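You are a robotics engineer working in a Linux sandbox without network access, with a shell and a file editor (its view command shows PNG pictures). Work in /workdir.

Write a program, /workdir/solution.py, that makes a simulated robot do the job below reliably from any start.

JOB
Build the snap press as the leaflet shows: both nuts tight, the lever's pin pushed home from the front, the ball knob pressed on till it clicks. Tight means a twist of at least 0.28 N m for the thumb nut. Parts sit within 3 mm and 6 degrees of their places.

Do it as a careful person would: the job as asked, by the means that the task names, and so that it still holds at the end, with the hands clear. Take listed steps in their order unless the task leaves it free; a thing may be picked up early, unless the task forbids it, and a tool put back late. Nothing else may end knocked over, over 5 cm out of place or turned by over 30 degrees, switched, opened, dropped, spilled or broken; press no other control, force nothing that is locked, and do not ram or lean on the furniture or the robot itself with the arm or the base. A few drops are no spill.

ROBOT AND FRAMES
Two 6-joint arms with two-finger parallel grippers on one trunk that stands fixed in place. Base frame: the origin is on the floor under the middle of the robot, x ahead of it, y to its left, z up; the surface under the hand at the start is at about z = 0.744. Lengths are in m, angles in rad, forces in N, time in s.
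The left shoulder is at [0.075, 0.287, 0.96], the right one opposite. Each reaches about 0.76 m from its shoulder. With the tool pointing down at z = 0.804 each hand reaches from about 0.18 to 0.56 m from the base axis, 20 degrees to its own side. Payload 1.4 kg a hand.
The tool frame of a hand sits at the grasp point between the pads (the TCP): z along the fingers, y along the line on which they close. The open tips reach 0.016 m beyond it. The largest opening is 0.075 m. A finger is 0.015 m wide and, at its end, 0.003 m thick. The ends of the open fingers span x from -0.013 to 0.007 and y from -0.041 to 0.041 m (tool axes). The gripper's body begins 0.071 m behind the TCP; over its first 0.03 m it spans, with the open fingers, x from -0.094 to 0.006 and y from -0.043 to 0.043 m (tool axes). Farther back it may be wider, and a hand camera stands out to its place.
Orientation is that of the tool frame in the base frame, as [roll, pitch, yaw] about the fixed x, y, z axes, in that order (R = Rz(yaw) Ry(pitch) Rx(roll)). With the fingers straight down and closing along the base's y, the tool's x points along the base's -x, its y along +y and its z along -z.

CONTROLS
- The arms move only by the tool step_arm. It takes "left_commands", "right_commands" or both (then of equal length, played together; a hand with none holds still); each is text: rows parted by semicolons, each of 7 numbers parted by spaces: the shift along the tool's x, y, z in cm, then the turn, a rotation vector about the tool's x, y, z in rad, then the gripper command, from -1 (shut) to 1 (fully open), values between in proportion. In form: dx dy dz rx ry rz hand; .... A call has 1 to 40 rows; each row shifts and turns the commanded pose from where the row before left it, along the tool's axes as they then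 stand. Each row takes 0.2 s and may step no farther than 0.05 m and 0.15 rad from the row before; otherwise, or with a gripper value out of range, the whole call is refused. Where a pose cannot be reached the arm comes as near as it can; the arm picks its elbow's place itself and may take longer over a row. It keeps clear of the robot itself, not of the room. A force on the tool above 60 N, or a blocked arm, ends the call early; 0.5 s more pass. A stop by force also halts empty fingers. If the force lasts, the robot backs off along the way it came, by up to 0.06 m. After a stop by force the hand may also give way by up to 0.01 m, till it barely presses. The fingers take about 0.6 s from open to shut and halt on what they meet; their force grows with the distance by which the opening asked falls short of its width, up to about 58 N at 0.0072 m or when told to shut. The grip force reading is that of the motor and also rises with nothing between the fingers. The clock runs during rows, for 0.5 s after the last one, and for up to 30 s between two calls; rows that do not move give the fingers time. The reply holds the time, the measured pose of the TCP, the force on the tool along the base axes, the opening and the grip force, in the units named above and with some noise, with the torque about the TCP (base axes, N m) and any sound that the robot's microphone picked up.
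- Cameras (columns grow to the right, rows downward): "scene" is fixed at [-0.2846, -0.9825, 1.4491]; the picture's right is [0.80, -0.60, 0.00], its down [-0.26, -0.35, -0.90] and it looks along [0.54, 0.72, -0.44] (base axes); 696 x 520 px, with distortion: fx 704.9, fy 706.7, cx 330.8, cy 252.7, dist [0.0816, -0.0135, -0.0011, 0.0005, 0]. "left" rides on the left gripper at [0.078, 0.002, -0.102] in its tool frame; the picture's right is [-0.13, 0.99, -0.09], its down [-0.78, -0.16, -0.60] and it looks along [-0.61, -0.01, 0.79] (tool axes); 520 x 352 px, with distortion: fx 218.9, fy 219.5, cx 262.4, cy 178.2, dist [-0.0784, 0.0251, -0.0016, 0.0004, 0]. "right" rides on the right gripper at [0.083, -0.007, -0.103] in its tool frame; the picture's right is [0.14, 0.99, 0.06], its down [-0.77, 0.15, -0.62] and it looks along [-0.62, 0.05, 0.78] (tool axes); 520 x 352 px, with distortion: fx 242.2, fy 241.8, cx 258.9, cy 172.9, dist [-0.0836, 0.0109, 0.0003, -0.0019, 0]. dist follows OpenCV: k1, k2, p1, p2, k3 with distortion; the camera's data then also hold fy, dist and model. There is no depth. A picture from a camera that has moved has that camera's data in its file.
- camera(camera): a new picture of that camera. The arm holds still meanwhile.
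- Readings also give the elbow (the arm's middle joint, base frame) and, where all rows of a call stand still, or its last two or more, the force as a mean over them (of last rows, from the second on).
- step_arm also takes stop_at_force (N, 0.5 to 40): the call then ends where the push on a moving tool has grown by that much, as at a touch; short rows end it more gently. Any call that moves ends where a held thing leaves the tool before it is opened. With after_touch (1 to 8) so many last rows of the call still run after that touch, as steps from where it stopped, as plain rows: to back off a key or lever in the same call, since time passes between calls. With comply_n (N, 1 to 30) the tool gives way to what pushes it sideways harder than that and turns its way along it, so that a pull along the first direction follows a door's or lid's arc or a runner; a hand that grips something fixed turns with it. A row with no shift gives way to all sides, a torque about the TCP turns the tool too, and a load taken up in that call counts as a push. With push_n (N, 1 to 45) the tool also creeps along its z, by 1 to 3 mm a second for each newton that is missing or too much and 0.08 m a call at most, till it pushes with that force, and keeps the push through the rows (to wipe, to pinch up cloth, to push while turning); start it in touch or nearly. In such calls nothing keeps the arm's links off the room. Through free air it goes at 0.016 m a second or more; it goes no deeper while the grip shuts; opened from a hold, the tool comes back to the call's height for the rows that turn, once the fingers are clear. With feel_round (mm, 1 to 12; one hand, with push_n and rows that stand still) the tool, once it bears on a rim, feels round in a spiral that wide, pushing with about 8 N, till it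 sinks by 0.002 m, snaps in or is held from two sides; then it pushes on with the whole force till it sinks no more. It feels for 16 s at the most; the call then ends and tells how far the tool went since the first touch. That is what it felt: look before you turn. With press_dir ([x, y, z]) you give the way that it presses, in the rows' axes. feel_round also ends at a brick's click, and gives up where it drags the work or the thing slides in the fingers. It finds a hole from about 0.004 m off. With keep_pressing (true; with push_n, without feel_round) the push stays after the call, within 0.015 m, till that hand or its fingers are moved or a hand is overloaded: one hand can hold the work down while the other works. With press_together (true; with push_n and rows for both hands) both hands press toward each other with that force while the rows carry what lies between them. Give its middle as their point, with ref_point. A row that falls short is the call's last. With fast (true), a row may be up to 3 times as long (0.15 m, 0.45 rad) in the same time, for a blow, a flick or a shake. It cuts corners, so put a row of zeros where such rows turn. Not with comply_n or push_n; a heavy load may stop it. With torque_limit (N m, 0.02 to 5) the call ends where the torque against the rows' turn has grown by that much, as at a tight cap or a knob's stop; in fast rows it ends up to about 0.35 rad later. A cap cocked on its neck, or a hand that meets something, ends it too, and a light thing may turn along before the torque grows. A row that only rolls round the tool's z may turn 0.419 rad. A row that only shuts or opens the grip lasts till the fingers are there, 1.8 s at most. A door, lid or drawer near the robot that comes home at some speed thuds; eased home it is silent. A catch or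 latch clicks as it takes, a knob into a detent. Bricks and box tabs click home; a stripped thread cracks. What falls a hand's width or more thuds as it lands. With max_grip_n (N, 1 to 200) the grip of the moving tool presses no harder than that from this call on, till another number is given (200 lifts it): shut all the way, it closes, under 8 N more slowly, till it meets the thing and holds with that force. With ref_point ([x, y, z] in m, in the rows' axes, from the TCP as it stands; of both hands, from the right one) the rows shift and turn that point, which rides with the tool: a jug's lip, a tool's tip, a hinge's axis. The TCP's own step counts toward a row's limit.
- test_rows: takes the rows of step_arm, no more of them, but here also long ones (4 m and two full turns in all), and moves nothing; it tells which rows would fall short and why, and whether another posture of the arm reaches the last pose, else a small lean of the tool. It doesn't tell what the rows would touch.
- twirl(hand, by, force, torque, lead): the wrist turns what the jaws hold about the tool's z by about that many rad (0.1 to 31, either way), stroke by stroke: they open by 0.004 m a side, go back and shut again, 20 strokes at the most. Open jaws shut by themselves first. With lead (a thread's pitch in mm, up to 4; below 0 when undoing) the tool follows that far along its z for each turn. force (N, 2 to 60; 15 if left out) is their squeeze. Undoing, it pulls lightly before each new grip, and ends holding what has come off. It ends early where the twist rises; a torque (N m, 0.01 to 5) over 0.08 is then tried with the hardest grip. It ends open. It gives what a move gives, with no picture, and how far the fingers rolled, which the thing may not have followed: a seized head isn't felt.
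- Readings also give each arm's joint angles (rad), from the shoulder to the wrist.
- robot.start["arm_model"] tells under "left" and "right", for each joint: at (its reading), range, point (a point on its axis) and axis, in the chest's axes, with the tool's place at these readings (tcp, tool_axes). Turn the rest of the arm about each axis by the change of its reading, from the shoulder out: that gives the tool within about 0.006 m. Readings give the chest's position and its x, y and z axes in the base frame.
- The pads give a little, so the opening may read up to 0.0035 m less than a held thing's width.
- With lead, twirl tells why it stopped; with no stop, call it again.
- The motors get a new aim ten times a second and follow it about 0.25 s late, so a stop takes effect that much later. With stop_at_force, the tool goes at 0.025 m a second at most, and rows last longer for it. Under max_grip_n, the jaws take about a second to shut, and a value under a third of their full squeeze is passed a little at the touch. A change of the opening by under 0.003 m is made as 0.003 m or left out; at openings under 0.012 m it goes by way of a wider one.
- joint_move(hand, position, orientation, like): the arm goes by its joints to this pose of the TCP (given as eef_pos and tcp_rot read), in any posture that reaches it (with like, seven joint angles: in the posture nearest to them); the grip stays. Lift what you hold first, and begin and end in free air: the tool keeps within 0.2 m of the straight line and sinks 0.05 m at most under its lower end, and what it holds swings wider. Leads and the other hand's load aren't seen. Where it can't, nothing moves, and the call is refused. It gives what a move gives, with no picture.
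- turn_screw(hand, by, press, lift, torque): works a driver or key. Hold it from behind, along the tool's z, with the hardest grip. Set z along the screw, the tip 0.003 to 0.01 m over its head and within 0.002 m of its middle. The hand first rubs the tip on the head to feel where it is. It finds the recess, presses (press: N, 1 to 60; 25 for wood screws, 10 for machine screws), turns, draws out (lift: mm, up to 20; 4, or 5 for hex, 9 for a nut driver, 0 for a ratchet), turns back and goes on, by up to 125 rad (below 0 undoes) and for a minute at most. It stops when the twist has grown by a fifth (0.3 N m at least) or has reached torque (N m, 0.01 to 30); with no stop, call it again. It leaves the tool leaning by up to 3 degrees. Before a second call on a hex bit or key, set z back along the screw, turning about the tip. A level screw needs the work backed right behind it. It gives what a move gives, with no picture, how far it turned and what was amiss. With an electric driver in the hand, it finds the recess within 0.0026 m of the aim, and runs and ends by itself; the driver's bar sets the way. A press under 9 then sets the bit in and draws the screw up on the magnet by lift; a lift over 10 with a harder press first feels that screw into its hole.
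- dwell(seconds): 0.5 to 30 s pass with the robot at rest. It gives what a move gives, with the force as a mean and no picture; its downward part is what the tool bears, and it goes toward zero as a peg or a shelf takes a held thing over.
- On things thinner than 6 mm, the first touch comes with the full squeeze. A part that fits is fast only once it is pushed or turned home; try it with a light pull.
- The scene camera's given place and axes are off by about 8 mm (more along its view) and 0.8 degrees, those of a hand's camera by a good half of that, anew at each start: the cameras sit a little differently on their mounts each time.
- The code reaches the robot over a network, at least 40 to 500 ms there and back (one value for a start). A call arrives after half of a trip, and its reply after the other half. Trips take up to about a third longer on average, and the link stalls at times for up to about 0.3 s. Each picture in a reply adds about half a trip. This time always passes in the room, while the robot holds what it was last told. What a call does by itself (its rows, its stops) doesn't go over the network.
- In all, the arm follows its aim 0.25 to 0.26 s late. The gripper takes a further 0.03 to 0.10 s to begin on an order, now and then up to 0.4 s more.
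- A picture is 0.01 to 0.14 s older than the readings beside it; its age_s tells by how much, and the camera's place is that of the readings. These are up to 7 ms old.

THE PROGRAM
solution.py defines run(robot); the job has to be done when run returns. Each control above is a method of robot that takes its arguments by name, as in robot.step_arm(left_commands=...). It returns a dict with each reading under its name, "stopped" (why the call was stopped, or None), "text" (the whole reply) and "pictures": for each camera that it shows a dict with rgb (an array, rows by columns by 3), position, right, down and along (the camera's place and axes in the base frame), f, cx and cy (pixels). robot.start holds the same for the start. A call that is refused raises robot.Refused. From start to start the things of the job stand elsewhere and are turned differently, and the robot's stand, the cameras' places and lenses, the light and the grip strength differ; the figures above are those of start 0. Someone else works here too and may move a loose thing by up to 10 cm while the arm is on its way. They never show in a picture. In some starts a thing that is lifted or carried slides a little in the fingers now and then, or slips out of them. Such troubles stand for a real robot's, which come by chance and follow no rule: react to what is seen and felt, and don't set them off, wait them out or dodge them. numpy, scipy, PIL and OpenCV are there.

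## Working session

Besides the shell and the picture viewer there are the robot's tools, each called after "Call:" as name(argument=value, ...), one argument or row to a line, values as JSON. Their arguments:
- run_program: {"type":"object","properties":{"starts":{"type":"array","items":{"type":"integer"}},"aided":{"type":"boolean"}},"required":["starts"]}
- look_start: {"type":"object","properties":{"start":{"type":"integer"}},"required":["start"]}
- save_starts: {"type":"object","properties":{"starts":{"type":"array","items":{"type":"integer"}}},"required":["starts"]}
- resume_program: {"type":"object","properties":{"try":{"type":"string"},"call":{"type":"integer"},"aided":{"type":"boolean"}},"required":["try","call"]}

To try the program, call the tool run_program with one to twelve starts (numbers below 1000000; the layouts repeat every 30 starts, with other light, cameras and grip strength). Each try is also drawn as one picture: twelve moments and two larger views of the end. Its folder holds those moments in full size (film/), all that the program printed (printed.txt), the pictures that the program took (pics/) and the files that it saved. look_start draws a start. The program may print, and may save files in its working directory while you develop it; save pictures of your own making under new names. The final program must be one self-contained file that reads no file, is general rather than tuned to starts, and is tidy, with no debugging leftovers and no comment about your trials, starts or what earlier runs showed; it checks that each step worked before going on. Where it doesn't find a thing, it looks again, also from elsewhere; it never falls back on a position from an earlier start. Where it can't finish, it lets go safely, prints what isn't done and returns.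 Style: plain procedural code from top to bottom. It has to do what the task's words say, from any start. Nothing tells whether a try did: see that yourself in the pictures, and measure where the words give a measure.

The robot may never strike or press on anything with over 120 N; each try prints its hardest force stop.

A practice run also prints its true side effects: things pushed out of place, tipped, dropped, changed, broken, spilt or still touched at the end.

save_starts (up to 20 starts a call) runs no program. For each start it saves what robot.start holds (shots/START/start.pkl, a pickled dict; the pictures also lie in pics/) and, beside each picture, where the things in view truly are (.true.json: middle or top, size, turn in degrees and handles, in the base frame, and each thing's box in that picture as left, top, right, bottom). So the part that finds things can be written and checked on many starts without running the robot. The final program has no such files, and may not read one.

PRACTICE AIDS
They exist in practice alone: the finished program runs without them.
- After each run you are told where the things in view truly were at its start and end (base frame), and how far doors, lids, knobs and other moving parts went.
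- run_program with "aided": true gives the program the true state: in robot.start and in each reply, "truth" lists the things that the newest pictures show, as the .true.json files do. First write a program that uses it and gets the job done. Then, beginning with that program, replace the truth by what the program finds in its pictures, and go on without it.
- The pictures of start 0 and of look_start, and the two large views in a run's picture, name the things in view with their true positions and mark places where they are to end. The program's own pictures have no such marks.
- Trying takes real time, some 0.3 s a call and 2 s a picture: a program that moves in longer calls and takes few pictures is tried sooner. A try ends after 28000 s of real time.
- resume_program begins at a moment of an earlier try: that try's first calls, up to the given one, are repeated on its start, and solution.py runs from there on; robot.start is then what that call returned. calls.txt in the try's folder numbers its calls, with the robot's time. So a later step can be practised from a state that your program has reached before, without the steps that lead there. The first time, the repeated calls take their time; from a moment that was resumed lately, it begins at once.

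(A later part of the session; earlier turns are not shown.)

```bash
cd /workdir; cat src/e_search.py src/f_motion.py src/g_clear.py
```

```text
# ---------------------------------------------------------------- finding things

# How each kind may rest on the table (mm), and by how much its height, tilt and size may differ from that.
LYING = turn(EX, 90)
SEARCH_ROUNDS = ((3.5, 0.6, 40), (2.8, 0.7, 25), (2, 0.6, 16), (1.6, 0.45, 10), (1.3, 0.3, 7), (1, 0.2, 4), (0.8, 0.15, 3), (0.7, 0.08, 1))
ALIKE = {'yellow': 'wood'}
RESTS = {
    'base': ([pose()], (0.012, 3, 3, 0)),
    'leaflet': ([pose()], (0, 0, 0, 0.04)),
    'rack': ([pose()], (0.002, 0, 0, 0)),
    'peg board': ([pose()], (0.002, 0, 0, 0)),
    'parts board': ([pose()], (0.002, 0, 0, 0.05)),
    'other board': ([pose()], (0.002, 0, 0, 0.05)),
    'die table': ([shift(z=2)], (0.004, 3, 3, 0)),
    'fence': ([pose(), shift(z=8) @ turn(EY, 90)], (0.002, 2, 2, 0)),
    'guide bar': ([shift(z=18), pose()], (0.003, 2, 1, 0)),
    'head': ([shift(z=9), shift(z=18) @ turn(EY, 90), shift(z=18) @ turn(EY, -90)], (0.008, 7, 4, 0)),
    'lever': ([shift(z=27), shift(z=23) @ turn(EY, 90), shift(z=6) @ turn(EY, 90)], (0.003, 3, 2, 0)),
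    'knob': ([pose()], (0.002, 0, 0, 0)),
    'lower die': ([shift(z=9) @ turn(EX, 68), shift(z=11) @ turn(EX, 180)], (0.003, 8, 0, 0)),
    'spring': ([pose(), shift(z=10) @ LYING], (0.004, 2, 2, 0)),
    'nut': ([pose(), shift(z=13) @ LYING], (0.004, 2, 2, 0)),
    'ram': ([shift(z=10) @ turn(EX, 94)], (0.003, 5, 0, 0)),
    'pin': ([shift(z=9) @ LYING], (0.003, 6, 0, 0)),
}


def prepare_search(shot, colour):
    """Marks what the known things hide, and which edges and colour they account for."""
    unlike = [name for name, thing in things.items() if thing['shape']['colour'] not in (colour, 'paper', ALIKE.get(colour))]
    shot['new colour'] = shot['colours'][colour] * np.where(depth_map(shot, all_bodies(unlike)) < 0.99, np.float32(0.5), 1)
    shot['depth'] = depth_map(shot, all_bodies() + shot['grippers']) * shot['clear']
    known = np.zeros(CANVAS[::-1], np.uint8)
    for name in present():
        frame, size = inverse(shot['camera']) @ frame_of(name), things[name]['size']
        _, pixels, _, facing = outline(things[name]['shape']['edges'], frame, size, shot['f'])
        known[tuple(np.clip(pixels[facing].round(), 0, CANVAS - 1).astype(int).T[::-1])] = 1
    shot['new lines'] = shot['lines'] * (1 - np.float32(0.7) * cv2.dilate(known, np.ones((5, 5))))[..., None]


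def likeness(kind, shots, frames, sizes, blur=None, count=60):
    """How well a kind, set at each of the frames, agrees with the pictures in colour and (given a blur) in edges."""
    form, frames = SHAPES[kind], np.float32(frames)
    inside, edges = np.float32(form['inside'][:count // 6] * MM), np.float32(form['edges'][:count])
    colour, colour_count, lines, line_count = 0, 0.5 * len(inside), 0, 0.4 * len(edges)
    for shot in shots:
        seen_as = np.float32(inverse(shot['camera'])) @ frames
        points = apply(seen_as, inside)
        pixels = points[..., :2] / np.maximum(points[..., 2:], 0.02) * shot['f'] + np.float32(CANVAS / 2)
        shown = points[..., 2] < sample(shot['depth'], pixels, cv2.INTER_NEAREST) + 0.015
        if not shown.any():
            continue
        colour += (sample(shot['new colour'], pixels) * shown).sum(1)
        colour_count += shown.sum(1)
        if blur:
            points, pixels, normals, shown = outline(edges, seen_as, sizes, shot['f'])
            shown &= points[..., 2] < sample(shot['depth'], pixels, cv2.INTER_NEAREST) + 0.015
            lines += ((sample(cv2.GaussianBlur(shot['new lines'], (0, 0), blur), pixels) * doubled(normals)).sum(2) * shown).sum(1)
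            line_count += shown.sum(1)
    return (0.15 + 0.85 * colour / colour_count) * (lines / line_count if blur else 1) + np.zeros(len(frames))


def search(kind, shots, low, high, level, size, yaws=range(0, 360, 12), height=None):
    """The frame, size and likeness of the best match of a kind within a rectangle of the table."""
    rests, (rise, roll, pitch, growth) = RESTS[kind]
    if height:
        rests, rise, roll, pitch = [shift(z=height)], 0.001, 0, 0
    middle = pose(SHAPES[kind]['middle'] * MM)
    rests = scaled(np.array(rests), size) @ middle
    rests[:, :2, 3] = 0
    spots = shift(*RANDOM.uniform(low, high, (int(np.prod(np.subtract(high, low)) * 25000) + 200, 2)).T, level)
    merit = likeness(kind, shots, spots @ turn(EZ, RANDOM.choice(yaws, len(spots))) @ rests[0] @ inverse(middle), size)
    spots = spots[best_apart(merit, spots[:, :2, 3] / 0.008, min(3000 // len(yaws), 400))]
    spot, yaw = grid(range(len(spots)), yaws)
    frames = spots[spot] @ turn(EZ, yaw) @ rests[np.maximum(RANDOM.integers(-1, len(rests), len(spot)), 0)]
    sizes, kept = np.full(len(frames), size), 0
    swing = min(0.008 / (length(SHAPES[kind]['high'] - SHAPES[kind]['low']) * MM / 2), 0.2)
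    for blur, spread, count in SEARCH_ROUNDS:
        noise = RANDOM.normal(size=(len(frames), 7)) * [0.008, 0.008, rise, roll * DEG, pitch * DEG, swing, growth] * spread
        noise[:kept] = 0
        frames = nudged(frames, noise[:, :6] * [1, 1, 1, 0, 0, 1]) @ pose(rotvec=noise[:, 3:6] * [1, 1, 0])
        frames[kept::7] = nudged(frames[kept::7], np.r_[np.zeros(5), np.pi * (len(yaws) > 20)])
        frames[kept:] = frames[kept:] @ shift(y=RANDOM.standard_cauchy(len(frames) - kept).clip(-10, 10) * 0.003 * spread)
        sizes = np.clip(sizes + noise[:, 6], size - 3 * growth, size + 3 * growth)
        merit = likeness(kind, shots, frames @ inverse(middle), sizes, blur, int(np.clip(220 / blur, 60, 220)))
        best = best_apart(merit, np.c_[frames[:, :2, 3] / 0.015, frames[:, :3, 1] * 5, frames[:, 2, 0] * 1.5], count)
        frames, sizes, kept = np.tile(frames[best], (800 // count, 1, 1)), np.tile(sizes[best], 800 // count), len(best)
    if not roll:
        frames[0, 2, 3] = level + rests[0, 2, 3]
    return frames[0] @ inverse(middle), sizes[0], merit.max()


def find(name, shots, low, high, least=0.12, **options):
    """Looks for a thing in a rectangle of the table, given from the middle of the base."""
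    base, kind = things['base'], kind_of(name)
    if name in things:
        things[name]['lost'] = True
    for shot in shots:
        prepare_search(shot, SHAPES[kind]['colour'])
    middle = base['frame'][:2, 3]
    rise, roll, pitch, growth = RESTS[kind][1]
    frame, size, merit = search(kind, shots, middle + low, middle + high, table_height(), 1.0 if growth else base['size'], **options)
    if merit > least:
        slopes = slopes_of('base', frame[:3, 3])
        slopes[6] *= not growth
        believe(name, frame, size, slopes, doubt_of(2, 0.3, 1, 0) if 'height' in options else doubt_of(3, 2 * (roll > 0), 0.4 * roll, 2, growth / 2))
    return merit


def find_base(hand, shots):
    """Finds the base while the arm's errors are still unknown, and takes their first measure from it."""
    found = []
    for shot in shots:
        shot['depth'], shot['new lines'], shot['new colour'] = np.float32(shot['clear']), shot['lines'], shot['colours']['green']
        found.append(search('base', [shot], (0.3, -0.2), (0.62, 0.32), 0.74, 0.97, yaws=(-9, -3, 3, 9)) + (shot,))
    frame, size, merit, shot = max(found, key=lambda entry: entry[2])
    if merit < 0.07:
        return False
    seen_as = inverse(shot['camera']) @ frame
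    if 'base' not in things:
        believe('base', shift(*frame[:2, 3], 0.74), size, np.zeros((7, len(state['spread']))), doubt_of(50, 8, 0, 6, 0.03))
    now = state['readings']
    take_readings(shot['readings'])
    frame = camera_frame(hand) @ scaled(seen_as, things['base']['size'] / size / MM)
    slopes = slopes_of('base') - camera_slopes(hand, frame[:3, 3])
    slopes[:3] -= np.outer(frame[:3, 3] - camera_frame(hand)[:3, 3], slopes[6])
    fuse(slopes[:6], difference(frame, frame_of('base')), doubt_of(3, 3, 1.5, 1.5)[:6])
    found = (fit_thing(shot, 'base') or 0) > 0.4
    take_readings(now)
    return found


# ---------------------------------------------------------------- moving
# A joint rests anywhere within its friction's play around its command. So commands lead the wanted
# angles by a bias and by that play, both of which are learnt from the moves made in free air.

STRIDE = np.array([0.08, 0.08, 0.08, 0.13, 0.13, 0.14])
FRICTION = np.array([0.0055, 0.011, 0.008, 0.004, 0.004, 0.006])


def begin_motion():
    for arm in arms.values():
        arm.update(aim=arm['read'], opening=OPEN, bias=np.zeros(6))


def foot_error(hand, frames):
    errors = arms[hand]['errors']
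    step = errors[10:16] + errors[17:23] + np.zeros(frames.shape[:-2] + (6,))
    step[..., :3] += np.cross(errors[13:16], frames[..., :3, 3] - FOOT[hand])
    return step


def joints_wanted(hand, tool):
    """The joint readings at which the tool truly has this pose."""
    return joints_for(hand, nudged(tool, -foot_error(hand, tool))) - arms[hand]['to_joints'] @ arms[hand]['errors']


def command(hand, aims, **options):
    """Sends commanded tool poses as rows."""
    arm, rows = arms[hand], []
    for aim in aims:
        step = difference(aim, arm['aim'])
        count = int(max(length(step[:3]) / 0.048, length(step[3:]) / 0.145)) + 1
        for _ in range(count):
            local = in_axes_of(arm['aim'])[:6, :6] @ step / count
            rows.append(' '.join('%.6f' % value for value in (*local[:3] * 100, *local[3:], 2 * arm['opening'] / OPEN - 1)))
            arm['aim'] = nudged(arm['aim'], step / count)
    for first in range(0, len(rows), 40):
        reply = state['robot'].step_arm(**{hand + '_commands': ';'.join(rows[first:first + 40])}, **options)
        take_readings(reply)
        if reply['stopped'] or 'out of reach' in reply['text']:
            arm['aim'] = arm['read']
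            return False
    return True


def follow(hand, path, **options):
    """Takes the joints through these angles, one set a row."""
    arm, aims = arms[hand], []
    last = arm['joints']
    for joints in path:
        arm['heading'] = np.clip((joints - last) / 0.001, -1, 1)
        aims.append(joints + arm['bias'] + arm['heading'] * FRICTION)
        last = joints
    done = command(hand, tool_at(hand, np.array(aims + aims[-1:])), **options)
    print('      follow', ((last - arm['joints']) * 1000).round(0), arm['heading'].round(0), (arm['bias'] * 1000).round(0), len(path))
    if done:
        arm['bias'] = np.clip(arm['bias'] + 0.2 * (last - arm['joints']), -0.02, 0.02)
    return done


def creep(hand, point, move):
    """Shifts a point that rides with the tool by a small step (3 numbers), or also turns about it (6)."""
    arm, count = arms[hand], len(move)
    before, play, step = arm['joints'], 0.6 * FRICTION, np.zeros(6)
    slopes = jacobian(hand, before)
    per_step, at_point = np.linalg.inv(slopes), lever_arm(point - arm['tool'][:3, 3]) @ slopes
    for _ in range(80):
        lead = arm['heading'] * play + per_step @ step
        step[:count] += 0.4 * (move - at_point[:count] @ (lead - np.clip(lead, -play, play)))
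    done = command(hand, [nudged(arm['aim'], step)])
    moved = arm['joints'] - before
    arm['heading'] = np.where(np.abs(moved) > 0.0012, np.sign(moved), np.clip(lead / play, -1, 1))
    return done


# ---------------------------------------------------------------- keeping clear
# The arm is a set of beads (x, y, z, radius), each in the frame of its link.


def beads(radius, xs, ys, zs):
    return np.transpose(grid(xs, ys, zs, radius)) * MM


FINGER_BEADS = np.vstack([beads(radius, np.linspace(far, near, count), 0.85 * radius, z) for z, far, near, radius, count in (
    (14, -4, 4, 2, 3), (10, -8, 4.5, 2.3, 3), (5, -12, 4, 2.8, 4), (-1, -16, 3.5, 3.3, 4), (-8, -21, 3, 4, 4),
    (-17, -26, 2, 5.5, 4), (-29, -32, 1, 8, 3), (-45, -40, -1, 12, 3), (-64, -82, -3, 13, 4))])
PALM_BEADS = np.vstack([beads(24, (-76, -44, -12), (-27, 0, 27), -84), beads(34, -44, 0, (-120, -150, -180))])
WRIST_BEADS = np.vstack([beads(44, 0, 0, 0), beads(36, (30, 74), 0, 40), beads(36, 74, 0, 64)])
FOREARM_BEADS = np.vstack([beads(55, 0, 0, 0), beads(40, np.linspace(40, 200, 5), 0, 60)])
TRUNK = [solid for piece in (box((-200, 125), (-460, 460), (835, 895)), *[rod(58, (-70, 60), at / MM) for at in FOOT.values()])
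         for solid in piece[0]]
TABLE_FRONT, WALL_BEHIND, WALL_LEFT = -0.19, 0.3, 0.495
FAR = 0.04


def gripper_beads(hand, opening):
    """Centres in the tool's frame for each opening, and radii."""
    camera = apply(arms[hand]['mount'], -0.012 * EZ[None])[0]
    stalk = np.c_[np.linspace((-0.01, 0, -0.125), camera, 5), (0.012, 0.012, 0.012, 0.012, 0.021)]
    every = np.vstack([FINGER_BEADS, FINGER_BEADS * (1, -1, 1, 1), PALM_BEADS, stalk])
    side = np.repeat((0.5, -0.5, 0), (len(FINGER_BEADS), len(FINGER_BEADS), len(PALM_BEADS) + len(stalk)))
    return every[:, :3] + np.outer(opening, side)[..., None] * EY, every[:, 3]


def thing_beads(name, frames):
    rim = things[name]['shape']['rim'] * things[name]['size'] * MM
    return apply(frames, rim[:, :3]), rim[:, 3]


def held_by(hand):
    return [name for name, thing in things.items() if thing['hand'] == hand]


def arm_beads(hand, joints, opening, without=()):
    frames = joint_frames(hand, joints + arms[hand]['to_joints'] @ arms[hand]['errors'])
    forearm, wrist, tool = [nudged(frames[k], foot_error(hand, frames[k])) for k in (2, 3, 6)]
    centres, radii = gripper_beads(hand, opening)
    groups = [(apply(tool, centres), radii), (apply(wrist, WRIST_BEADS[:, :3]), WRIST_BEADS[:, 3]),
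              (apply(forearm, FOREARM_BEADS[:, :3]), FOREARM_BEADS[:, 3])]
    groups += [thing_beads(name, tool @ things[name]['frame']) for name in held_by(hand) if name not in without]
    return np.concatenate([group[0] for group in groups], 1), np.hstack([group[1] for group in groups])


def gaps_to_room(centres, radii, without=(), floor=True):
    """How far beads are from the table, the walls, the trunk and the things."""
    points, radii = centres.reshape(-1, 3), np.broadcast_to(radii, centres.shape[:-1]).ravel()
    x, y, z = apply(inverse(frame_of('base')), points).T
    gaps = np.minimum(z if floor else 1, np.minimum(WALL_BEHIND - x, WALL_LEFT - y))
    x, y, z = points.T.copy()
    near = x < 0.18 + radii
    gaps[near] = np.minimum(gaps[near], distance_to(TRUNK, points[near] / MM) * MM)
    for name in present():
        if name not in without and not things[name]['hand']:
            form, frame, size = things[name]['shape'], frame_of(name), things[name]['size'] * MM
            corners = apply(frame, np.transpose(grid(*zip(form['low'], form['high']))) * size)
            low, high = corners.min(0) - FAR, corners.max(0) + FAR
            near = (y + radii > low[1]) & (y - radii < high[1]) & (x + radii > low[0]) & (x - radii < high[0]) & (z - radii < high[2])
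            if near.any():
                gaps[near] = np.minimum(gaps[near], distance_to(form['solids'], apply(inverse(frame), points[near]) / size) * size)
    return np.minimum(gaps - radii, FAR).reshape(centres.shape[:-1])


def gaps_of(hand, joints, opening, without=(), beside=None):
    """The gap and the radius of each bead in each posture; beside are the other arm's postures."""
    centres, radii = arm_beads(hand, joints, opening, without)
    gaps, other = gaps_to_room(centres, radii, without), arms[OTHER[hand]]
    others, sizes = arm_beads(OTHER[hand], other['joints'][None] if beside is None else beside, other['width'], without)
    others, sizes = others.reshape(-1, 3), np.tile(sizes, len(others))
    near = ((centres > others.min(0) - 0.1) & (centres < others.max(0) + 0.1)).all(-1)
    apart = np.ones(gaps.shape)
    apart[near] = np.hstack([(cdist(part, others) - sizes).min(1) for part in np.array_split(centres[near], near.sum() // 5000 + 1)])
    return np.minimum(gaps, apart - radii), radii


def within_reach(joints):
    joints = np.clip(joints, LOWEST + 0.05, HIGHEST - 0.05)
    bend = np.maximum(STRETCHED + 0.4 - joints[..., 2:3], 0)
    return joints + bend * (0, -0.5, 1, -0.5, 0, 0)


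def between(start, end, stride):
    count = int(np.max(np.abs(end - start) / stride)) + 1
    return start + np.outer(np.arange(1, count + 1) / count, end - start)


def through(stops, stride):
    return np.vstack([between(a, b, stride) for a, b in zip(stops, stops[1:])])


def free_way(hand, goal):
    """Postures between which the joints can move straight, from the present one to the goal; or None."""
    arm = arms[hand]
    ends = np.array([arm['joints'], goal])
    tools, opening = tool_at(hand, ends), max(arm['width'], arm['opening'])
    needed = np.minimum(gaps_of(hand, ends, opening)[0].min(1), 0.012) - 0.001
    best, lowest = None, np.inf
    for attempt in range(400):
        if attempt >= 30 and best is not None:
            break
        daring = min(attempt / 60, 1)
        lifts = np.c_[RANDOM.normal(size=(2, 2)) * 0.06 * daring, RANDOM.uniform(0, 0.16, 2) * (attempt > 0)]
        stops = within_reach(joints_for(hand, pose(lifts) @ tools) + RANDOM.normal(size=(2, 6)) * (0, 0, 0, 0.3, 0.3, 0.3) * daring)
        stops = np.vstack([ends[0], stops, ends[1]]) if attempt else ends
        path = through(stops, STRIDE / 4)
        gaps = gaps_of(hand, path, opening)[0].min(1)
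        from_ends = (np.abs(path[:, None] - ends) / STRIDE).max(2)
        cost = len(path) + 12 * ((1 - gaps / FAR) ** 2).sum()
        if cost < lowest and (gaps > np.minimum((needed + 0.004 * from_ends).min(1), 0.011)).all():
            best, lowest = stops, cost
    return best
```

```bash
cd /workdir; cat src/h_grasps.py src/i_looking.py src/j_handling.py
```

```text
# ---------------------------------------------------------------- grasps

PAD = 0.01
ROUND = turn(EZ, np.arange(0, 360, 15))
TWO_WAYS = turn(EZ, [0, 180])
# For each kind: the turns that leave it as it is, and its pinches as (point in mm, closing axis, width, cost).
PINCHES = {
    'die table': (TWO_WAYS, [((0, y, 10), EX, 52, abs(y) / 60) for y in (0, 14, -14, 28, -28)]
                  + [((0, 28.2, 10.5), EY, 27.5, 0.6)]),
    'lower die': (ROUND, [((0, 0, 9.5), EX, 22, 0), ((0, 0, 5), EX, 22, 0.5)]),
    'fence': (TWO_WAYS, [((0, y, 23), EX, 16, abs(y) / 60) for y in (0, 16, -16, 32, -32)]
              + [((0, y, 13.5), EZ, 27, 0.5) for y in (0, 25)]),
    'spring': (ROUND, [((0, 0, 36), EX, 20.4, 0), ((0, 0, 43), EX, 20.4, 0.3)]),
    'guide bar': (TWO_WAYS, [((0, y, z), EX, 30, abs(y) / 60 + z / 30) for y in (0, 20, -20, 40, -40) for z in (4, 10)]),
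    'ram': (ROUND, [((0, 0, 42), EX, 12, 0), ((0, 0, 54), EX, 12, 0.3)]),
    'head': (pose()[None], [((0, y, z), EX, 30, abs(y + 5) / 60 + z / 60) for y in (-45, -25, -5, 15, 35) for z in (4, 10)]
             + [((0, -25, 46), EX, 24, 0.2), ((0, -25, 51), EY, 24, 0.2)] + [((0, y, 7), EZ, 14, 0.6) for y in (10, 30)]),
    'nut': (ROUND, [((0, 0, 10), EX, 28, 0)]),
    'lever': (turn(EY, [0, 180]), [((0, y, 0), axis, width, abs(y - 62) / 80) for y in (45, 62, 80, 98) for axis, width in ((EX, 10), (EZ, 18))]),
    'pin': (ROUND, [((0, 0, 9.5), EX, 18, 0)]),
    'knob': (ROUND, [((0, 0, 11.5), EX, 33.2, 0)]),
}
# For each part, in the leaflet's order: what it sits on, its place there, and the heights over
# that place (mm) at which it has to find an opening on its way down.
SEATS = {
    'die table': ('base', shift(z=17), (14,)),
    'lower die': ('base', shift(z=31), (13,)),
    'fence': ('base', shift(39, 0, 17), (18,)),
    'spring 1': ('base', shift(0, 70, 17), (110, 85)),
    'spring 2': ('base', shift(0, -70, 17), (110, 85)),
    'guide bar': ('base', shift(z=67), (60, 35)),
    'ram': ('guide bar', shift(z=12), (26,)),
    'head': ('base', shift(z=102), (39, 25)),
    'nut 1': ('base', shift(0, 70, 116), (11,)),
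    'nut 2': ('base', shift(0, -70, 116), (11,)),
    'lever': ('head', pose(PIVOT), (20,)),
    'pin': ('head', pose(PIVOT) @ shift(x=-12) @ turn(EY, -90), (27, 20, 9.5)),
    'knob': ('lever', shift(y=138) @ turn(EX, -90), (20,)),
}
ON_PEGS = {'lower die': 13, 'ram': 26, 'pin': 27, 'spring': 6, 'nut': 6}
JAW_PLAY = 0.005


def grasps_of(name, hand):
    """Tool poses in the thing's frame, with their widths and costs."""
    thing = things[name]
    symmetries, pinches = PINCHES[kind_of(name)]
    which, flip, tilt = grid(range(len(pinches)), (0,) if symmetries is ROUND else (0, 180), np.arange(0, 360, 7.5))
    points, axes, widths, costs = [np.array(column, float)[which] for column in zip(*pinches)]
    widths *= thing['size'] * MM
    tools = pose(points * thing['size'] * MM, np.cross(EY, axes) * np.pi / 2) @ turn(EZ, flip) @ turn(EY, tilt) @ shift(z=-PAD)
    centres, radii = gripper_beads(hand, widths + 2 * JAW_PLAY)
    gaps = distance_to(thing['shape']['solids'], apply(tools, centres) / (thing['size'] * MM)) * thing['size'] * MM - radii
    free = gaps.min(1) > 0.001
    return tools[free], widths[free], costs[free]


def backed_off(tools, distance):
    return pose(distance * unit(0.5 * EZ - tools[..., :3, 2])) @ tools


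def cost_of(name, hand, tools, openings, lifts):
    """How hard it is to reach tool poses with open fingers, and to raise the thing by lifts from there."""
    ease = np.minimum((0.3 - tools[:, 2, 2]) * 5, 1)
    stages = [tools, backed_off(tools, 0.035), pose(lifts) @ tools]
    possible = np.flatnonzero(ease > 0)
    for stage in stages:
        ease[possible] = np.minimum(ease[possible], room_to_move(joints_wanted(hand, stage[possible])) / 0.15)
        possible = np.flatnonzero(ease > 0)
    for stage in stages:
        for part in np.array_split(possible, len(possible) // 1500 + 1) if len(possible) else ():
            gaps, radii = gaps_of(hand, joints_wanted(hand, stage[part]), openings[part], [name])
            ease[part] = np.minimum(ease[part], (gaps / np.minimum(radii, 0.015)).min(1))
        possible = np.flatnonzero(ease > 0)
    return np.where(ease > 0, 0.5 / np.maximum(ease, 0.01) - 0.5 + 0.6 * (1 + tools[:, 2, 2]), np.inf)


def costs_at(name, hand, frames, rise, grasps, widths):
    """The cost of each grasp with the thing at each frame, and the tool poses that go with it."""
    tools = (frames[:, None] @ PINCHES[kind_of(name)][0])[:, None] @ grasps[:, None]
    openings = np.broadcast_to(widths[:, None] + 2 * JAW_PLAY, tools.shape[:3])
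    costs = cost_of(name, hand, tools.reshape(-1, 4, 4), openings.ravel(), rise).reshape(tools.shape[:3])
    costs += 0.1 * (tools[..., :2, 0] * unit(tools[..., :2, 3] - FOOT[hand][:2])).sum(-1) + 0.1
    return costs.min(2), np.take_along_axis(tools, costs.argmin(2)[..., None, None, None], 2)[:, :, 0]


def seat_of(name):
    return placed(*SEATS[name][:2])


def costs_at_seat(name, hand, grasps, widths):
    seat = seat_of(name)
    costs, tools = costs_at(name, hand, seat[None], seat[:3, 2] * (SEATS[name][2][0] + 10) * MM, grasps, widths)
    return costs[0], tools[0]


def lift_for(name):
    return EZ * (ON_PEGS.get(kind_of(name), 0) + 15) * MM


def resting_places(name):
    """Frames in which the thing could be set down on a free part of the table."""
    kind, thing = kind_of(name), things[name]
    count = len(PINCHES[kind][0])
    x, y = grid(np.arange(-0.14, 0.15, 0.02), np.arange(-0.46, 0.45, 0.02))
    x, y = x + RANDOM.uniform(-0.01, 0.01, len(x)), y + RANDOM.uniform(-0.01, 0.01, len(x))
    up = frame_of(name)[2, :3]
    stances = [pose()] + [turn(EY, -90 * np.sign(up[0]))] * bool(abs(up[0]) > 0.8 and count < 3)
    places = []
    for stance, yaw in itertools.product(stances, np.arange(0, 360 / (1 if kind == 'lever' else count), 30)):
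        rest = turn(EZ, yaw) @ stance @ pose(-thing['shape']['middle'] * MM)
        centres, radii = thing_beads(name, rest)
        frames = frame_of('base') @ shift(x, y, -centres[:, 2].min()) @ rest
        centres, radii = thing_beads(name, frames)
        room = np.minimum(gaps_to_room(centres, radii, [name], floor=False), apply(inverse(frame_of('base')), centres)[..., 0] - TABLE_FRONT).min(1)
        reach = np.sort([length(frames[:, :2, 3] - at[:2]) for at in FOOT.values()], 0)
        merit = np.where(room > 0.012, 8 * room - np.abs(reach[0] - 0.38) - 0.5 * np.abs(reach[1] - 0.38), -1)
        places += list(frames[best_apart(merit, np.c_[x, y] / 0.06, 8 if count > 2 else 3)])
    return np.array(places).reshape(-1, 4, 4)


def onward_costs(name, regrasp):
    """For each hand its grasps, their widths and what it costs to reach the seat with them; also
    resting places and what it costs to reach the seat from these."""
    options, places = {}, resting_places(name) if regrasp else np.zeros((0, 4, 4))
    for hand in HANDS:
        grasps, widths, costs = grasps_of(name, hand)
        if set(held_by(hand)) <= {name}:
            options[hand] = dict(grasps=grasps, widths=widths, own=costs, onward=2 * (costs + costs_at_seat(name, hand, grasps, widths)[0]))
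    from_place = np.full(len(places), np.inf)
    if len(places):
        at_place = {hand: costs_at(name, hand, places, 0.02 * EZ, option['grasps'], option['widths'])[0] for hand, option in options.items()}
        for _ in range(3):
            from_place = 2 + np.min([(at_place[hand] + option['onward']).min(1) for hand, option in options.items()], 0)
            for hand, option in options.items():
                option['onward'] = np.minimum(option['onward'], option['own'] + (at_place[hand] + from_place[:, None]).min(0))
    return options, places, from_place


def choose_grasp(name):
    """The cost, hand, grasp and width that best begin the thing's way to its seat."""
    frame = frame_of(name)
    for regrasp in (False, True):
        choices = []
        for hand, option in onward_costs(name, regrasp)[0].items():
            costs, tools = costs_at(name, hand, frame[None], lift_for(name), option['grasps'], option['widths'])
            best = (costs[0] + option['onward']).argmin()
            choices.append((costs[0, best] + option['onward'][best], hand, inverse(frame) @ tools[0, best], option['widths'][best], regrasp))
        if min(choices)[0] < 3:
            break
    return min(choices)


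# ---------------------------------------------------------------- looking

ROUGH = ('leaflet', 'parts board', 'other board')
PARKED = {'left': shift(0.3, 0.26, 1.03) @ pointing(-10), 'right': shift(0.3, -0.34, 1.03) @ pointing(-10)}


class Trouble(Exception):
    """A step did not work."""


def go(hand, joints):
    stops = free_way(hand, joints)
    if stops is None:
        raise Trouble('the %s arm finds no free way' % hand)
    if not follow(hand, through(stops, STRIDE)):
        raise Trouble('the %s arm was stopped' % hand)


def park(hand):
    joints = joints_for(hand, PARKED[hand])
    if not held_by(hand) and np.abs(arms[hand]['joints'] - joints).max() > 0.1:
        go(hand, joints)


def look(hand, names=None):
    """Takes a picture and fits things to it."""
    shot = develop(hand, state['robot'].camera(camera=hand)['pictures'][hand])
    if not held_by(hand):
        fit_fingers(shot)
    refit([shot], names)
    return shot


def refit(shots, names=None):
    now = state['readings']
    for shot in shots:
        take_readings(shot['readings'])
        shot['grippers'] = gripper_solids('left') + gripper_solids('right')
        shot['camera'] = camera_frame(shot['hand'])
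        for name in present() if names is None else names:
            if kind_of(name) not in ROUGH and shot['seen'].get(name, 0) <= 0.4:
                if (fit_thing(shot, name) or 1) <= 0.4 and name == 'base':
                    slots = arms[shot['hand']]['slots'][PLAY]
                    state['spread'][slots, slots] += np.square([0.003] + [0.002] * 3 + [0.008] * 3)
                    fit_thing(shot, name)
    take_readings(now)


def viewpoint(hand, points, beside=None, nearest=0.11, without=()):
    """A posture from which the camera sees the points well; given the other arm's postures, also from another side than it."""
    arm, centre, count = arms[hand], points.mean(0), 2500
    tools = pointing(*RANDOM.uniform((-110, -10, -60), (110, 70, 60), (count, 3)).T)
    distances = nearest + RANDOM.uniform(0, 0.4, count) ** 2
    rays = unit(RANDOM.uniform((-0.7, -0.45, 1), (0.7, -0.1, 1), (count, 3))) * distances[:, None]
    tools = pose(centre) @ tools @ pose(-apply(arm['mount'], rays))
    joints, eyes = joints_wanted(hand, tools), (tools @ arm['mount'])[:, :3, 3]
    merit = (room_to_move(joints) > 0.08) / distances / (6 + length(joints - arm['joints']))
    if beside is not None:
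        merit *= length(np.cross(unit(eyes - centre), unit(camera_frame(OTHER[hand])[:3, 3] - centre)))
    merit[merit > 0] *= ramp(gaps_of(hand, joints[merit > 0], arm['opening'], beside=beside)[0].min(1), 0.018, 0.03)
    best = np.argsort(-merit)[:40]
    bodies = all_bodies(without) + gripper_solids(OTHER[hand])
    merit = merit[best] * [0.1 + np.mean(depth_behind(eyes[k], points, bodies, 2) < 0.003) for k in best]
    return joints[best[merit.argmax()]] if merit.max() > 0 else None


def look_from(hand, x, y, pitch):
    """A view from high up, given from the middle of the base."""
    place = np.maximum(frame_of('base')[:2, 3] + (x, y), (0.25, -1))
    heading = np.arctan2(*(place - FOOT[hand][:2])[::-1]) / DEG
    go(hand, within_reach(joints_for(hand, shift(*place, table_height() + 0.2) @ pointing(heading / 3, pitch))))
    return look(hand)


def meet_base(hand):
    """Looks for the base from the start, then from further places."""
    side, shots = np.sign(FOOT[hand][1]), []
    arms[hand]['opening'] = OPEN
    for x, y in ((0.31, 0.11), (0.36, 0.1), (0.33, 0.17), (0.27, 0.1), (0.38, 0.13)):
        goal = joints_for(hand, shift(x, 0.03 + side * y, 0.98) @ pointing(-side * 15, 12))
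        follow(hand, between(arms[hand]['joints'], goal, STRIDE))
        shots.append(look(hand, []))
        if len(shots) > 1 and find_base(hand, shots[-2:]):
            refit(shots)
            return shots
    raise Trouble('the base is not to be seen')


def find_on(name, board, height, shots):
    middle = frame_of(board)[:2, 3] - frame_of('base')[:2, 3]
    half = np.abs(frame_of(board)[:2, 1]) * (SHAPES[board]['high'][1] - 22) * MM + 0.005
    find(name, shots, middle - half, middle + half, 0.02, height=height, yaws=[0])


def survey():
    left, right = meet_base('left'), meet_base('right')
    ahead = (-6, -2, 2, 6)
    find('leaflet 1', left + right, (0.06, -0.12), (0.18, 0.06), 0, yaws=ahead)
    left += [look_from('left', *view) for view in ((-0.07, 0.17, 0), (-0.05, 0.31, 0), (0.04, 0.33, 20))]
    right += [look_from('right', *view) for view in ((-0.05, -0.22, 0), (0.04, -0.31, 20), (-0.03, -0.42, 8))]
    find('leaflet 2', right, (0, -0.76), (0.2, -0.62), 0, yaws=ahead)
    for name in ('spring 1', 'spring 2'):
        find(name, right, (-0.14, -0.45), (0.06, -0.1), 0, height=24, yaws=[0])
    middle = (frame_of('spring 1') + frame_of('spring 2'))[:2, 3] / 2 - frame_of('base')[:2, 3]
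    find('peg board', right, middle - (0.02, 0.05), middle + (0.02, 0.05), 0)
    find('rack', right, (-0.02, -0.4), (0.15, -0.15), 0)
    for name in ('nut 1', 'nut 2'):
        find_on(name, 'peg board', 24, right)
    for name in ('lower die', 'ram', 'pin'):
        find_on(name, 'rack', 36, right)
    find('parts board', left, (-0.15, 0.12), (0.1, 0.42))
    find('other board', right, (-0.18, -0.65), (0.08, -0.38))
    refit(left + right)
    find('head', left, (-0.2, -0.1), (0.3, 0.5), 0.08)
    for name in ('guide bar', 'lever', 'die table'):
        find(name, left, (-0.2, 0), (0.3, 0.5))
    for name in ('fence', 'knob'):
        find(name, right, (-0.2, -0.55), (0.3, 0))
    refit(left + right)


# ---------------------------------------------------------------- handling


def glide(hand, tool, stride=0.012, **options):
    """Moves the tool straight to a pose."""
    start = arms[hand]['tool']
    steps = between(np.zeros(6), difference(tool, start), stride * np.array([1, 1, 1, 8, 8, 8]))
    return follow(hand, joints_wanted(hand, nudged(start, steps)), **options)


def set_jaws(hand, opening):
    arms[hand]['opening'] = min(opening, OPEN)
    command(hand, [arms[hand]['aim']] * 3)


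def pick_up(name):
    cost, hand, grasp, width, _ = choose_grasp(name)
    if np.isinf(cost):
        raise Trouble('no grasp reaches the ' + name)
    arm = arms[hand]
    arm['opening'] = min(width + 0.03, OPEN)
    go(hand, within_reach(joints_wanted(hand, backed_off(frame_of(name) @ grasp, 0.09))))
    look(hand)
    arm['opening'] = width + 2 * JAW_PLAY
    go(hand, joints_wanted(hand, backed_off(frame_of(name) @ grasp, 0.035)))
    look(hand)
    for distance in (0.022, 0.005):
        glide(hand, backed_off(frame_of(name) @ grasp, distance), 0.006)
    look(hand)
    for _ in range(4):
        short = (frame_of(name) @ grasp - arm['tool'])[:3, 3]
        if length(short) > 0.0012:
            creep(hand, arm['tool'][:3, 3], 0.8 * short)
    set_jaws(hand, 0)
    print('grip', name, hand, 'cost %.1f w %.1f %.1f s %.3f' % (cost, width * 1000, arm['width'] * 1000, things[name]['size']), (difference(inverse(arm['tool']) @ frame_of(name), inverse(grasp)) * 1000).round(1))
    if name == 'die table' and abs(arm['width'] - 0.052 * things[name]['size']) < 0.002:
        fuse(slopes_of(name)[6:], np.log([(arm['width'] + 0.00085) / 0.052 / things[name]['size']]), 0.002)
    slopes = tool_slopes(hand, frame_of(name)[:3, 3])
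    slopes[6] = slopes_of(name)[6]
    frame = nudged(inverse(grasp), difference(inverse(arm['tool']) @ frame_of(name), inverse(grasp)) * (1, 0, 1, 0, 1, 0))
    believe(name, arm['tool'] @ frame, things[name]['size'], slopes, np.array([1, 0.4, 1, 15, 25, 15, 0]) * MM, hand)
    glide(hand, pose(lift_for(name)) @ arm['tool'], 0.005)
    look(hand, [name])
    return hand


def tool_for(name, frame):
    return frame @ inverse(things[name]['frame'])


def let_go(name):
    hand = things[name]['hand']
    arm = arms[hand]
    believe(name, frame_of(name), things[name]['size'], slopes_of(name), doubt_of(0.7, 0.7, 1, 1))
    set_jaws(hand, arm['width'] + 2 * JAW_PLAY)
    glide(hand, backed_off(arm['tool'], 0.035), 0.008)


def put_down(name, tool):
    hand = things[name]['hand']
    go(hand, joints_wanted(hand, shift(z=0.02) @ tool))
    look(hand)
    for height in (0.008, -0.003):
        glide(hand, shift(z=height) @ tool, 0.004)
    let_go(name)
    loosen(name, doubt_of(1.5, 1, 2, 2))
    look(hand)


def carry(name):
    """Takes the held thing over its seat and gives its frame there, or else sets it down for a better grasp."""
    hand = things[name]['hand']
    grasp, width = inverse(things[name]['frame'])[None], np.array([arms[hand]['width']])
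    (cost,), (tool,) = costs_at_seat(name, hand, grasp, width)
    print('carry', name, cost)
    if cost > 2.5:
        _, places, onward = onward_costs(name, True)
        costs, tools = costs_at(name, hand, places, 0.02 * EZ, grasp, width)
        best = (costs[:, 0] + onward).argmin()
        if costs[best, 0] + onward[best] < 2 * cost:
            put_down(name, tools[best, 0])
            return None
        if np.isinf(cost):
            raise Trouble('the %s cannot be set down' % name)
    return inverse(seat_of(name)) @ tool @ things[name]['frame']


def offset_of(name, twist):
    """The leading end of a held part, and the step from its seat to it, in the seat's axes."""
    end = scaled(shift(z=things[name]['shape']['low'][2]), things[name]['size'])
    frame = frame_of(name) @ inverse(twist) @ end
    return frame[:3, 3], difference(inverse(seat_of(name) @ end) @ frame, pose())


def watch(name, hands):
    built = [other for other in SEATS if other in things and things[other]['built']]
    loosen(name, doubt_of(0.05, 0.05, 0.1, 0.1))
    for hand in hands:
        look(hand, ['base'] + built[-4:] + [name])


def insert(name, twist):
    hand, mouths = things[name]['hand'], np.array(SEATS[name][2]) * things[name]['size'] * MM
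    arm, other, form = arms[hand], OTHER[hand], things[name]['shape']

    def over_seat(height):
        return tool_for(name, seat_of(name) @ shift(z=height) @ twist)

    go(hand, joints_wanted(hand, over_seat(mouths[0] + 0.018)))
    watch(name, [hand])
    glide(hand, over_seat(mouths[0] + 0.01), 0.003)
    if not held_by(other):
        set_jaws(other, 0.008)
        points = apply(frame_of(name), form['rim'][form['rim'][:, 2] < form['low'][2] + 20, :3] * MM)
        go(other, viewpoint(other, points, joints_wanted(hand, over_seat(np.linspace(0, mouths[0] + 0.01, 3))), 0.12 + form['high'][1] * 0.5 * MM, [name]))
    watch(name, [other, hand, other])
    level, stuck, centre = offset_of(name, twist)[1][2], 0, np.zeros(2)
    lowest = level
    for step in range(150):
        point, offset = offset_of(name, twist)
        print('  ', step, (offset[:3] * 1000).round(1), (offset[3:] / DEG).round(1), 'lv %.1f' % (level * 1000), stuck, arm['force'])
        height = offset[2]
        if height < 0.0015 and level < -0.004:
            return
        near = ((height > mouths - 0.003) & (height < mouths + 0.007)).any()
        if height < lowest - 0.0012:
            centre = offset[:2] if stuck > 3 else centre
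            lowest, stuck = height, 0
        press = 0.005 + min(stuck, 50) * 0.0001
        stuck += height - level > press - 0.001
        aside = centre + 0.0003 * np.sqrt(stuck) * np.array([np.cos(3.5 * np.sqrt(stuck)), np.sin(3.5 * np.sqrt(stuck))]) - offset[:2]
        sink = 0.003 if not near else 0.001 if length(aside) < 0.0005 or stuck else 0.0005
        sink = min(sink, level - height + press)
        level = min(level, height) - sink
        creep(hand, point, seat_of(name)[:3, :3] @ np.r_[(0.8 if near or stuck else 0.4) * aside * (length(aside) > 0.0002), -sink])
        if near and stuck < 4:
            watch(name, [hand] + [other] * (step % 3 == 2))
    raise Trouble('the %s does not go in' % name)


def build_in(name):
    twist = None
    while twist is None:
        for hand in HANDS:
            park(hand)
        pick_up(name)
        twist = carry(name)
    hand = things[name]['hand']
    insert(name, twist)
    let_go(name)
    things[name]['built'] = True
    for h in HANDS:
        look(h, ['base', name])
    print('placed', name, rel(name))
```

```bash
cd /workdir; cat tools/hx.py tools/lib.py tools/sum.py tools/mm.py tools/zoom.py tools/ed.py tools/p1.py tools/par.sh tools/top.py; ls; ls runs | tail -5
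```

```text
"""dev harness: counts calls, saves annotated pictures and checkpoints"""
import os; os.environ['OMP_NUM_THREADS']='1'
import lib
from lib import *
_log=open('log.txt','w',1); say=print
def print(*a): say(*a,file=_log)
lib.print=print
class Rob:
    def __init__(s,r,n=0): s.r=r; s.n=n; s.start=r.start; s.Refused=r.Refused; s.truth={}; s.last=None
    def __getattr__(s,k):
        f=getattr(s.r,k)
        def g(**a):
            o=f(**a); s.n+=1; s.last=o
            for t in o.get('truth') or []: s.truth[t['name']]=t
            if k!='camera':
                ex=[l for l in o['text'].split('\n') if l and 'joints allow' not in l and not l.startswith(('time','left_','right_','chest'))]
                if ex or o['stopped']: print('   [%d]'%s.n,o['stopped'] or '',' | '.join(ex)[:300])
            return o
        return g
_look=lib.look
QUIET=[0]
def look(hand,names=None):
    s=_look(hand,names); n=state['robot'].n
    pickle.dump(dict(hand=hand,picture=state['robot'].last['pictures'][hand],readings=state['readings'],arms=arms,spread=np.float32(state['spread']),things={k:{a:b for a,b in t.items() if a!='shape'} for k,t in things.items()},seen=s['seen']),open('s%04d.pkl'%n,'wb'))
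    if things: cv2.imwrite('a%04d%s.jpg'%(n,hand[0]),draw(s,2),[1,88])
    if not QUIET[0]: print('   look',n,hand[0],' '.join('%s%.0f%s'%(k[:2],v*100,'!'*int(s['jolted'][k])) for k,v in s['seen'].items()))
    return s
lib.look=look
def save(tag=''):
    n=state['robot'].n; print('CHECKPOINT',n,tag,'t=%.0f'%state['readings']['time'])
    pickle.dump((arms,{k:{a:b for a,b in t.items() if a!='shape'} for k,t in things.items()},{k:v for k,v in state.items() if k not in('robot','shots')}),open('c%d.pkl'%n,'wb'))
def restore(robot,run,n):
    a,t,s=pickle.load(open('/workdir/runs/%s/c%d.pkl'%(run,n),'rb')); arms.clear(); arms.update(a); things.clear(); things.update(t); state.update(s,robot=Rob(robot,n))
    for k,t in things.items(): t['shape']=SHAPES[kind_of(k)]
    old=[arms[h]['read'] for h in HANDS]
    if 'left_eef_pos' in robot.start: take_readings(robot.start)
    print('restored; differs',[np.round(length(o[:3,3]-arms[h]['read'][:3,3])*1000,1) for o,h in zip(old,HANDS)])
TN={'die table':'die table','fence':'edge fence','guide bar':'guide bar','head':'press head','lever':'press lever','knob':'ball knob','rack':'pin rack','peg board':'peg board','parts board':'parts board','spring':'return spring','nut':'thumb nut','lower die':'lower die','pin':'pivot pin','ram':'ram'}
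def rel(name):
    """pose of a thing against its seat, mm and degrees"""
    d=difference(inverse(seat_of(name))@frame_of(name),pose()); return np.r_[d[:3]*1000,d[3:]/DEG].round(2)
lib.rel=rel; lib.save=save
"""dev: loads the source parts into one namespace"""
import glob,pickle,sys,time,os
for _f in sorted(glob.glob('/workdir/src/*.py')): exec(compile(open(_f).read(),_f,'exec'))
np.set_printoptions(precision=3,suppress=True,linewidth=200)
def tile(ims,n,path='/workdir/view/a.png'):
    ims=list(ims)
    while len(ims)%n: ims.append(ims[0]*0)
    cv2.imwrite(path,np.vstack([np.hstack(ims[i:i+n]) for i in range(0,len(ims),n)]))
def survey_shots(i): return pickle.load(open('/workdir/survey/%d.pkl'%i,'rb'))
def readpose(r,h): return pose(r[h+'_eef_pos'],Rotation.from_euler('xyz',r[h+'_tcp_rot']).as_rotvec())
def campose(p):
    M=np.eye(4); u,_,v=np.linalg.svd(np.c_[p['right'],p['down'],p['along']]); M[:3,:3]=u@v; M[:3,3]=p['position']; return M
def truth_of(S):
    out=[]
    for p in S:
        for t in p.get('truth') or []:
            if not any(o['name']==t['name'] and np.linalg.norm(np.subtract(o['centre'],t['centre']))<0.01 for o in out): out.append(t)
    return out
def draw(shot,k=2,names=None,extra=None):
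    im=cv2.resize(np.uint8(np.clip(shot['rgb'][:,:,::-1],0,255)),None,fx=k,fy=k,interpolation=cv2.INTER_CUBIC)
    def dots(u,col):
        for a in u: cv2.circle(im,tuple(np.round(((a+.5)*k-.5)*8).astype(int).tolist()),5,col,-1,cv2.LINE_AA,3)
    for n in (present() if names is None else names):
        t=things[n]; e=visible_edges(shot,t['shape']['edges'],frame_of(n),t['size'],all_bodies())
        if len(e): dots(outline(e,inverse(shot['camera'])@frame_of(n),t['size'],shot['f'])[1],(0,255,255) if shot['seen'].get(n,1)>0.4 else (255,0,255))
    if extra is not None: dots(extra,(255,255,0))
    return np.ascontiguousarray(im[::-1,::-1])
class Fake: pass
def fake_begin(S):
    r=Fake(); r.start=dict(S[0]['state'],pictures={'left':S[0],'right':S[1]}); begin(r)
def plot(series,w=520,h=260,title=''):
    im=np.full((h,w,3),255,np.uint8); lo=min(np.min(y) for y,_,_ in series); hi=max(np.max(y) for y,_,_ in series)+1e-9
    cv2.line(im,(0,int(h-10-(0-lo)/(hi-lo)*(h-20))),(w,int(h-10-(0-lo)/(hi-lo)*(h-20))),(220,220,220))
    for y,c,t in series:
        P=np.c_[np.linspace(5,w-5,len(y)),h-10-(np.array(y)-lo)/(hi-lo)*(h-20)].astype(np.int32); cv2.polylines(im,[P],False,[(0,0,255),(0,160,0),(255,0,0),(200,0,200),(0,170,220),(0,0,0)][c],t,cv2.LINE_AA)
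    cv2.putText(im,'%s %.1f..%.1f'%(title,lo,hi),(4,12),0,.45,(0,0,0)); return im
import json
def ckpt(run,n):
    a,t,s=pickle.load(open('/workdir/runs/%s/c%d.pkl'%(run,n),'rb')); arms.clear(); arms.update(a); things.clear(); things.update(t); state.update(s)
    for k,t in things.items(): t['shape']=SHAPES[kind_of(k)]
def picture(path):
    p=json.load(open(path[:-4]+'.json')); p['rgb']=cv2.imread(path)[:,:,::-1]; return p
def loadshot(run,n):
    d=pickle.load(open('/workdir/runs/%s/s%04d.pkl'%(run,n),'rb')); arms.clear(); arms.update(d['arms']); things.clear(); things.update(d['things']); state.update(spread=np.float64(d['spread'])+1e-11*np.eye(len(d['spread'])),readings=d['readings'])
    for k,t in things.items(): t['shape']=SHAPES[kind_of(k)]
    s=develop(d['hand'],d['picture']); s['grippers']=gripper_solids('left')+gripper_solids('right'); s['was']=d['seen']; return s
"""short summary of logs"""
import sys,glob,re
for d in sorted(glob.glob('/workdir/runs/%s*'%sys.argv[1]),key=lambda d:int(d.split('start')[1])):
    print('==',d.split('/')[-1]); last=None; mx=0
    for l in list(open(d+'/log.txt'))+['']:
        m=re.match(r'   (\d+) (\[.*?\]) (\[.*?\]) lv \S+ (\d+)',l)
        if m: last=m; mx=max(mx,int(m[4])); continue
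        if l.startswith('   ') and not l.startswith('   ['): continue
        if last: print('  steps',last[1],'stuck',mx,re.sub(' +',' ',last[2]+last[3])); last=None; mx=0
        print(re.sub(' +',' ',l.rstrip())[:230])
"""mm.py RUN scale cols [crop x0,y0,x1,y1] n n n : montage of annotated pictures"""
import sys,glob,cv2,numpy as np
run,k,cols=sys.argv[1],float(sys.argv[2]),int(sys.argv[3]); a=sys.argv[4:]; crop=None; ims=[]
for x in a:
    if ',' in x: crop=eval(x); continue
    if '_start' in x: run=x; continue
    f=min(glob.glob('/workdir/runs/%s/a[0-9]*.jpg'%run),key=lambda f:abs(int(f[-9:-5])-int(x))) if x.isdigit() else '/workdir/runs/%s/%s'%(run,x); im=cv2.imread(f)
    if crop: im=im[crop[1]:crop[3],crop[0]:crop[2]]
    im=cv2.resize(im,None,fx=k,fy=k,interpolation=cv2.INTER_AREA if k<1 else cv2.INTER_CUBIC); cv2.putText(im,x,(3,13),0,.45,(0,255,0)); ims.append(im)
while len(ims)%cols: ims.append(ims[0]*0)
cv2.imwrite('/workdir/view/a.png',np.vstack([np.hstack(ims[i:i+cols]) for i in range(0,len(ims),cols)]))
from lib import *
def zoom(s,name,out=300,at=None,half=None,dots=True):
    t=things[name]; F=inverse(camera_frame(s['hand']))@frame_of(name); s['camera']=camera_frame(s['hand'])
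    sh=t['shape']; c=apply(F,(np.array(at if at is not None else (sh['low']+sh['high'])/2)*MM*t['size'])[None])[0]; u=c[:2]/c[2]*s['f']+CANVAS/2
    r=(half or length(sh['high']-sh['low'])*0.48)*MM/c[2]*s['f']; k=out/2/r
    M=np.array([[-k,0,out/2+k*u[0]],[0,-k,out/2+k*u[1]]]); im=cv2.warpAffine(s['rgb'][:,:,::-1].copy(),M,(out,out),flags=cv2.INTER_CUBIC); im=np.uint8(255*np.clip(im/255,0,1)**0.65)
    if dots:
        e=visible_edges(s,sh['edges'],frame_of(name),t['size'],all_bodies())
        if len(e):
            for a in outline(e,F,t['size'],s['f'])[1]: cv2.circle(im,tuple(np.round((M@np.r_[a,1])*8).astype(int).tolist()),7,(255,255,0),-1,cv2.LINE_AA,3)
    return im
def freefit(s,name,size=None):
    if size: things[name]['size']=size
    for d in(doubt_of(2,2,2,2),doubt_of(2,2,2,2)): loosen(name,d); sh=fit_thing(s,name,0.1)
    return sh
if __name__=='__main__':
    ims=[]
    for name,ns in eval(sys.argv[2]).items():
        for n in ns:
            s=loadshot(sys.argv[1],n); sh=freefit(s,name) if len(sys.argv)>4 else s['was'].get(name); im=zoom(s,name); cv2.putText(im,'%d %.2f'%(n,sh or 0),(3,12),0,.45,(0,255,0)); ims.append(im)
    tile(ims,int(sys.argv[3]))
import glob
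def sub(a,b,count=1):
    hits=[f for f in sorted(glob.glob('/workdir/src/*.py')) if a in open(f).read()]
    n=sum(open(f).read().count(a) for f in hits)
    if n!=count: print('!! %d matches: %s'%(n,a[:70])); return
    for f in hits: s=open(f).read(); open(f,'w').write(s.replace(a,b))
def func(text):
    """replaces the top-level function of the same name"""
    import re
    text=text.strip('\n')+'\n\n\n'; name=re.match(r'def (\w+)',text).group(1)
    for f in sorted(glob.glob('/workdir/src/*.py')):
        s=open(f).read(); m=re.search(r'^def %s\(.*?(?=^\S|\Z)'%name,s,re.S|re.M)
        if m: open(f,'w').write(s[:m.start()]+text+s[m.end():]); return
    print('!! no function',name)
from top import *
PARK={'left':shift(0.3,0.28,1.03)@pointing(),'right':shift(0.3,-0.34,1.03)@pointing()}
def put(h,q): arms[h]['joints']=q; correct(np.zeros(len(state['spread'])))
for i in eval(sys.argv[1]):
    load(i); t0=time.time(); out=[]
    for h in HANDS: put(h,joints_for(h,PARK[h])); arms[h]['opening']=0
    for n in SEATS:
        things['head']['lost']=list(SEATS).index(n)<7
        c,h,G,w,re=choose_grasp(n)
        T=frame_of(n)@G
        out.append('%s:%s%.0f%s%.1f'%(n[:2],h[0].upper(),np.arccos(-T[2,2])/DEG,'*' if re else '/',c))
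        if n=='lever':
            T=costs_at_seat(n,h,G[None],np.array([w]))[1][0]; put(h,joints_wanted(h,T)); arms[h]['width']=w
            believe(n,seat_of(n),things[n]['size'],slopes_of('base'),doubt_of(0,0,0,0),h)
        else: things[n]['frame']=seat_of(n)
        if n=='pin':
            h=things['lever']['hand']; believe_on('lever',*SEATS['lever'][:2],doubt_of(0,0,0,0)); put(h,joints_for(h,PARK[h]))
    print(i,'%.0fs'%(time.time()-t0),' '.join(out),flush=True)
#!/bin/bash
# par.sh script  : runs even and odd layouts side by side
export OMP_NUM_THREADS=1 OPENBLAS_NUM_THREADS=1; cd /workdir/tools
python $1 "range(0,30,2)" $2 > /tmp/o0 2>&1 & python $1 "range(1,30,2)" $2 > /tmp/o1 2>&1; wait; cat /tmp/o0 /tmp/o1 | sort -s -n -k1,1
from lib import *
def load(i):
    a,t,s=pickle.load(open('/workdir/survey/w%d.pkl'%i,'rb')); arms.clear(); arms.update(a); things.clear(); things.update(t); state['spread']=s
    for n,t in things.items(): t['shape']=SHAPES[kind_of(n)]
COL=dict(green=(60,140,40),white=(200,120,120),dark=(30,30,30),yellow=(0,170,220),red=(0,0,230),steel=(150,150,150),wood=(80,130,190),paper=(200,200,200))
def topview(k=420):
    im=np.full((int(.62*k),int(1.15*k),3),255,np.uint8)
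    px=lambda P:np.c_[(0.62-P[:,1])*k,(0.8-P[:,0])*k].astype(int)
    for h in HANDS:
        for r in(.48,.61,.67): cv2.circle(im,tuple(px(FOOT[h][None])[0].tolist()),int(r*k),(235,220,220),1)
    for n in present():
        t=things[n]
        for u in px(apply(frame_of(n),t['shape']['edges'][:,:3]*MM*t['size'])): cv2.circle(im,tuple(u.tolist()),6 if n=='knob' else 0,COL[t['shape']['colour']],-1)
    return im
if __name__=='__main__':
    ims=[]
    for i in eval(sys.argv[1]):
        load(i); im=topview(330); cv2.putText(im,str(i),(4,14),0,.5,(0,0,0)); cv2.rectangle(im,(0,0),im.shape[1::-1],(0,0,0)); ims.append(im)
    tile(ims,5)
pics
runs
shots
solution.py
src
start0
survey
tools
view
018_start0
018_start16
019_start16
020_start16
020_start20
```

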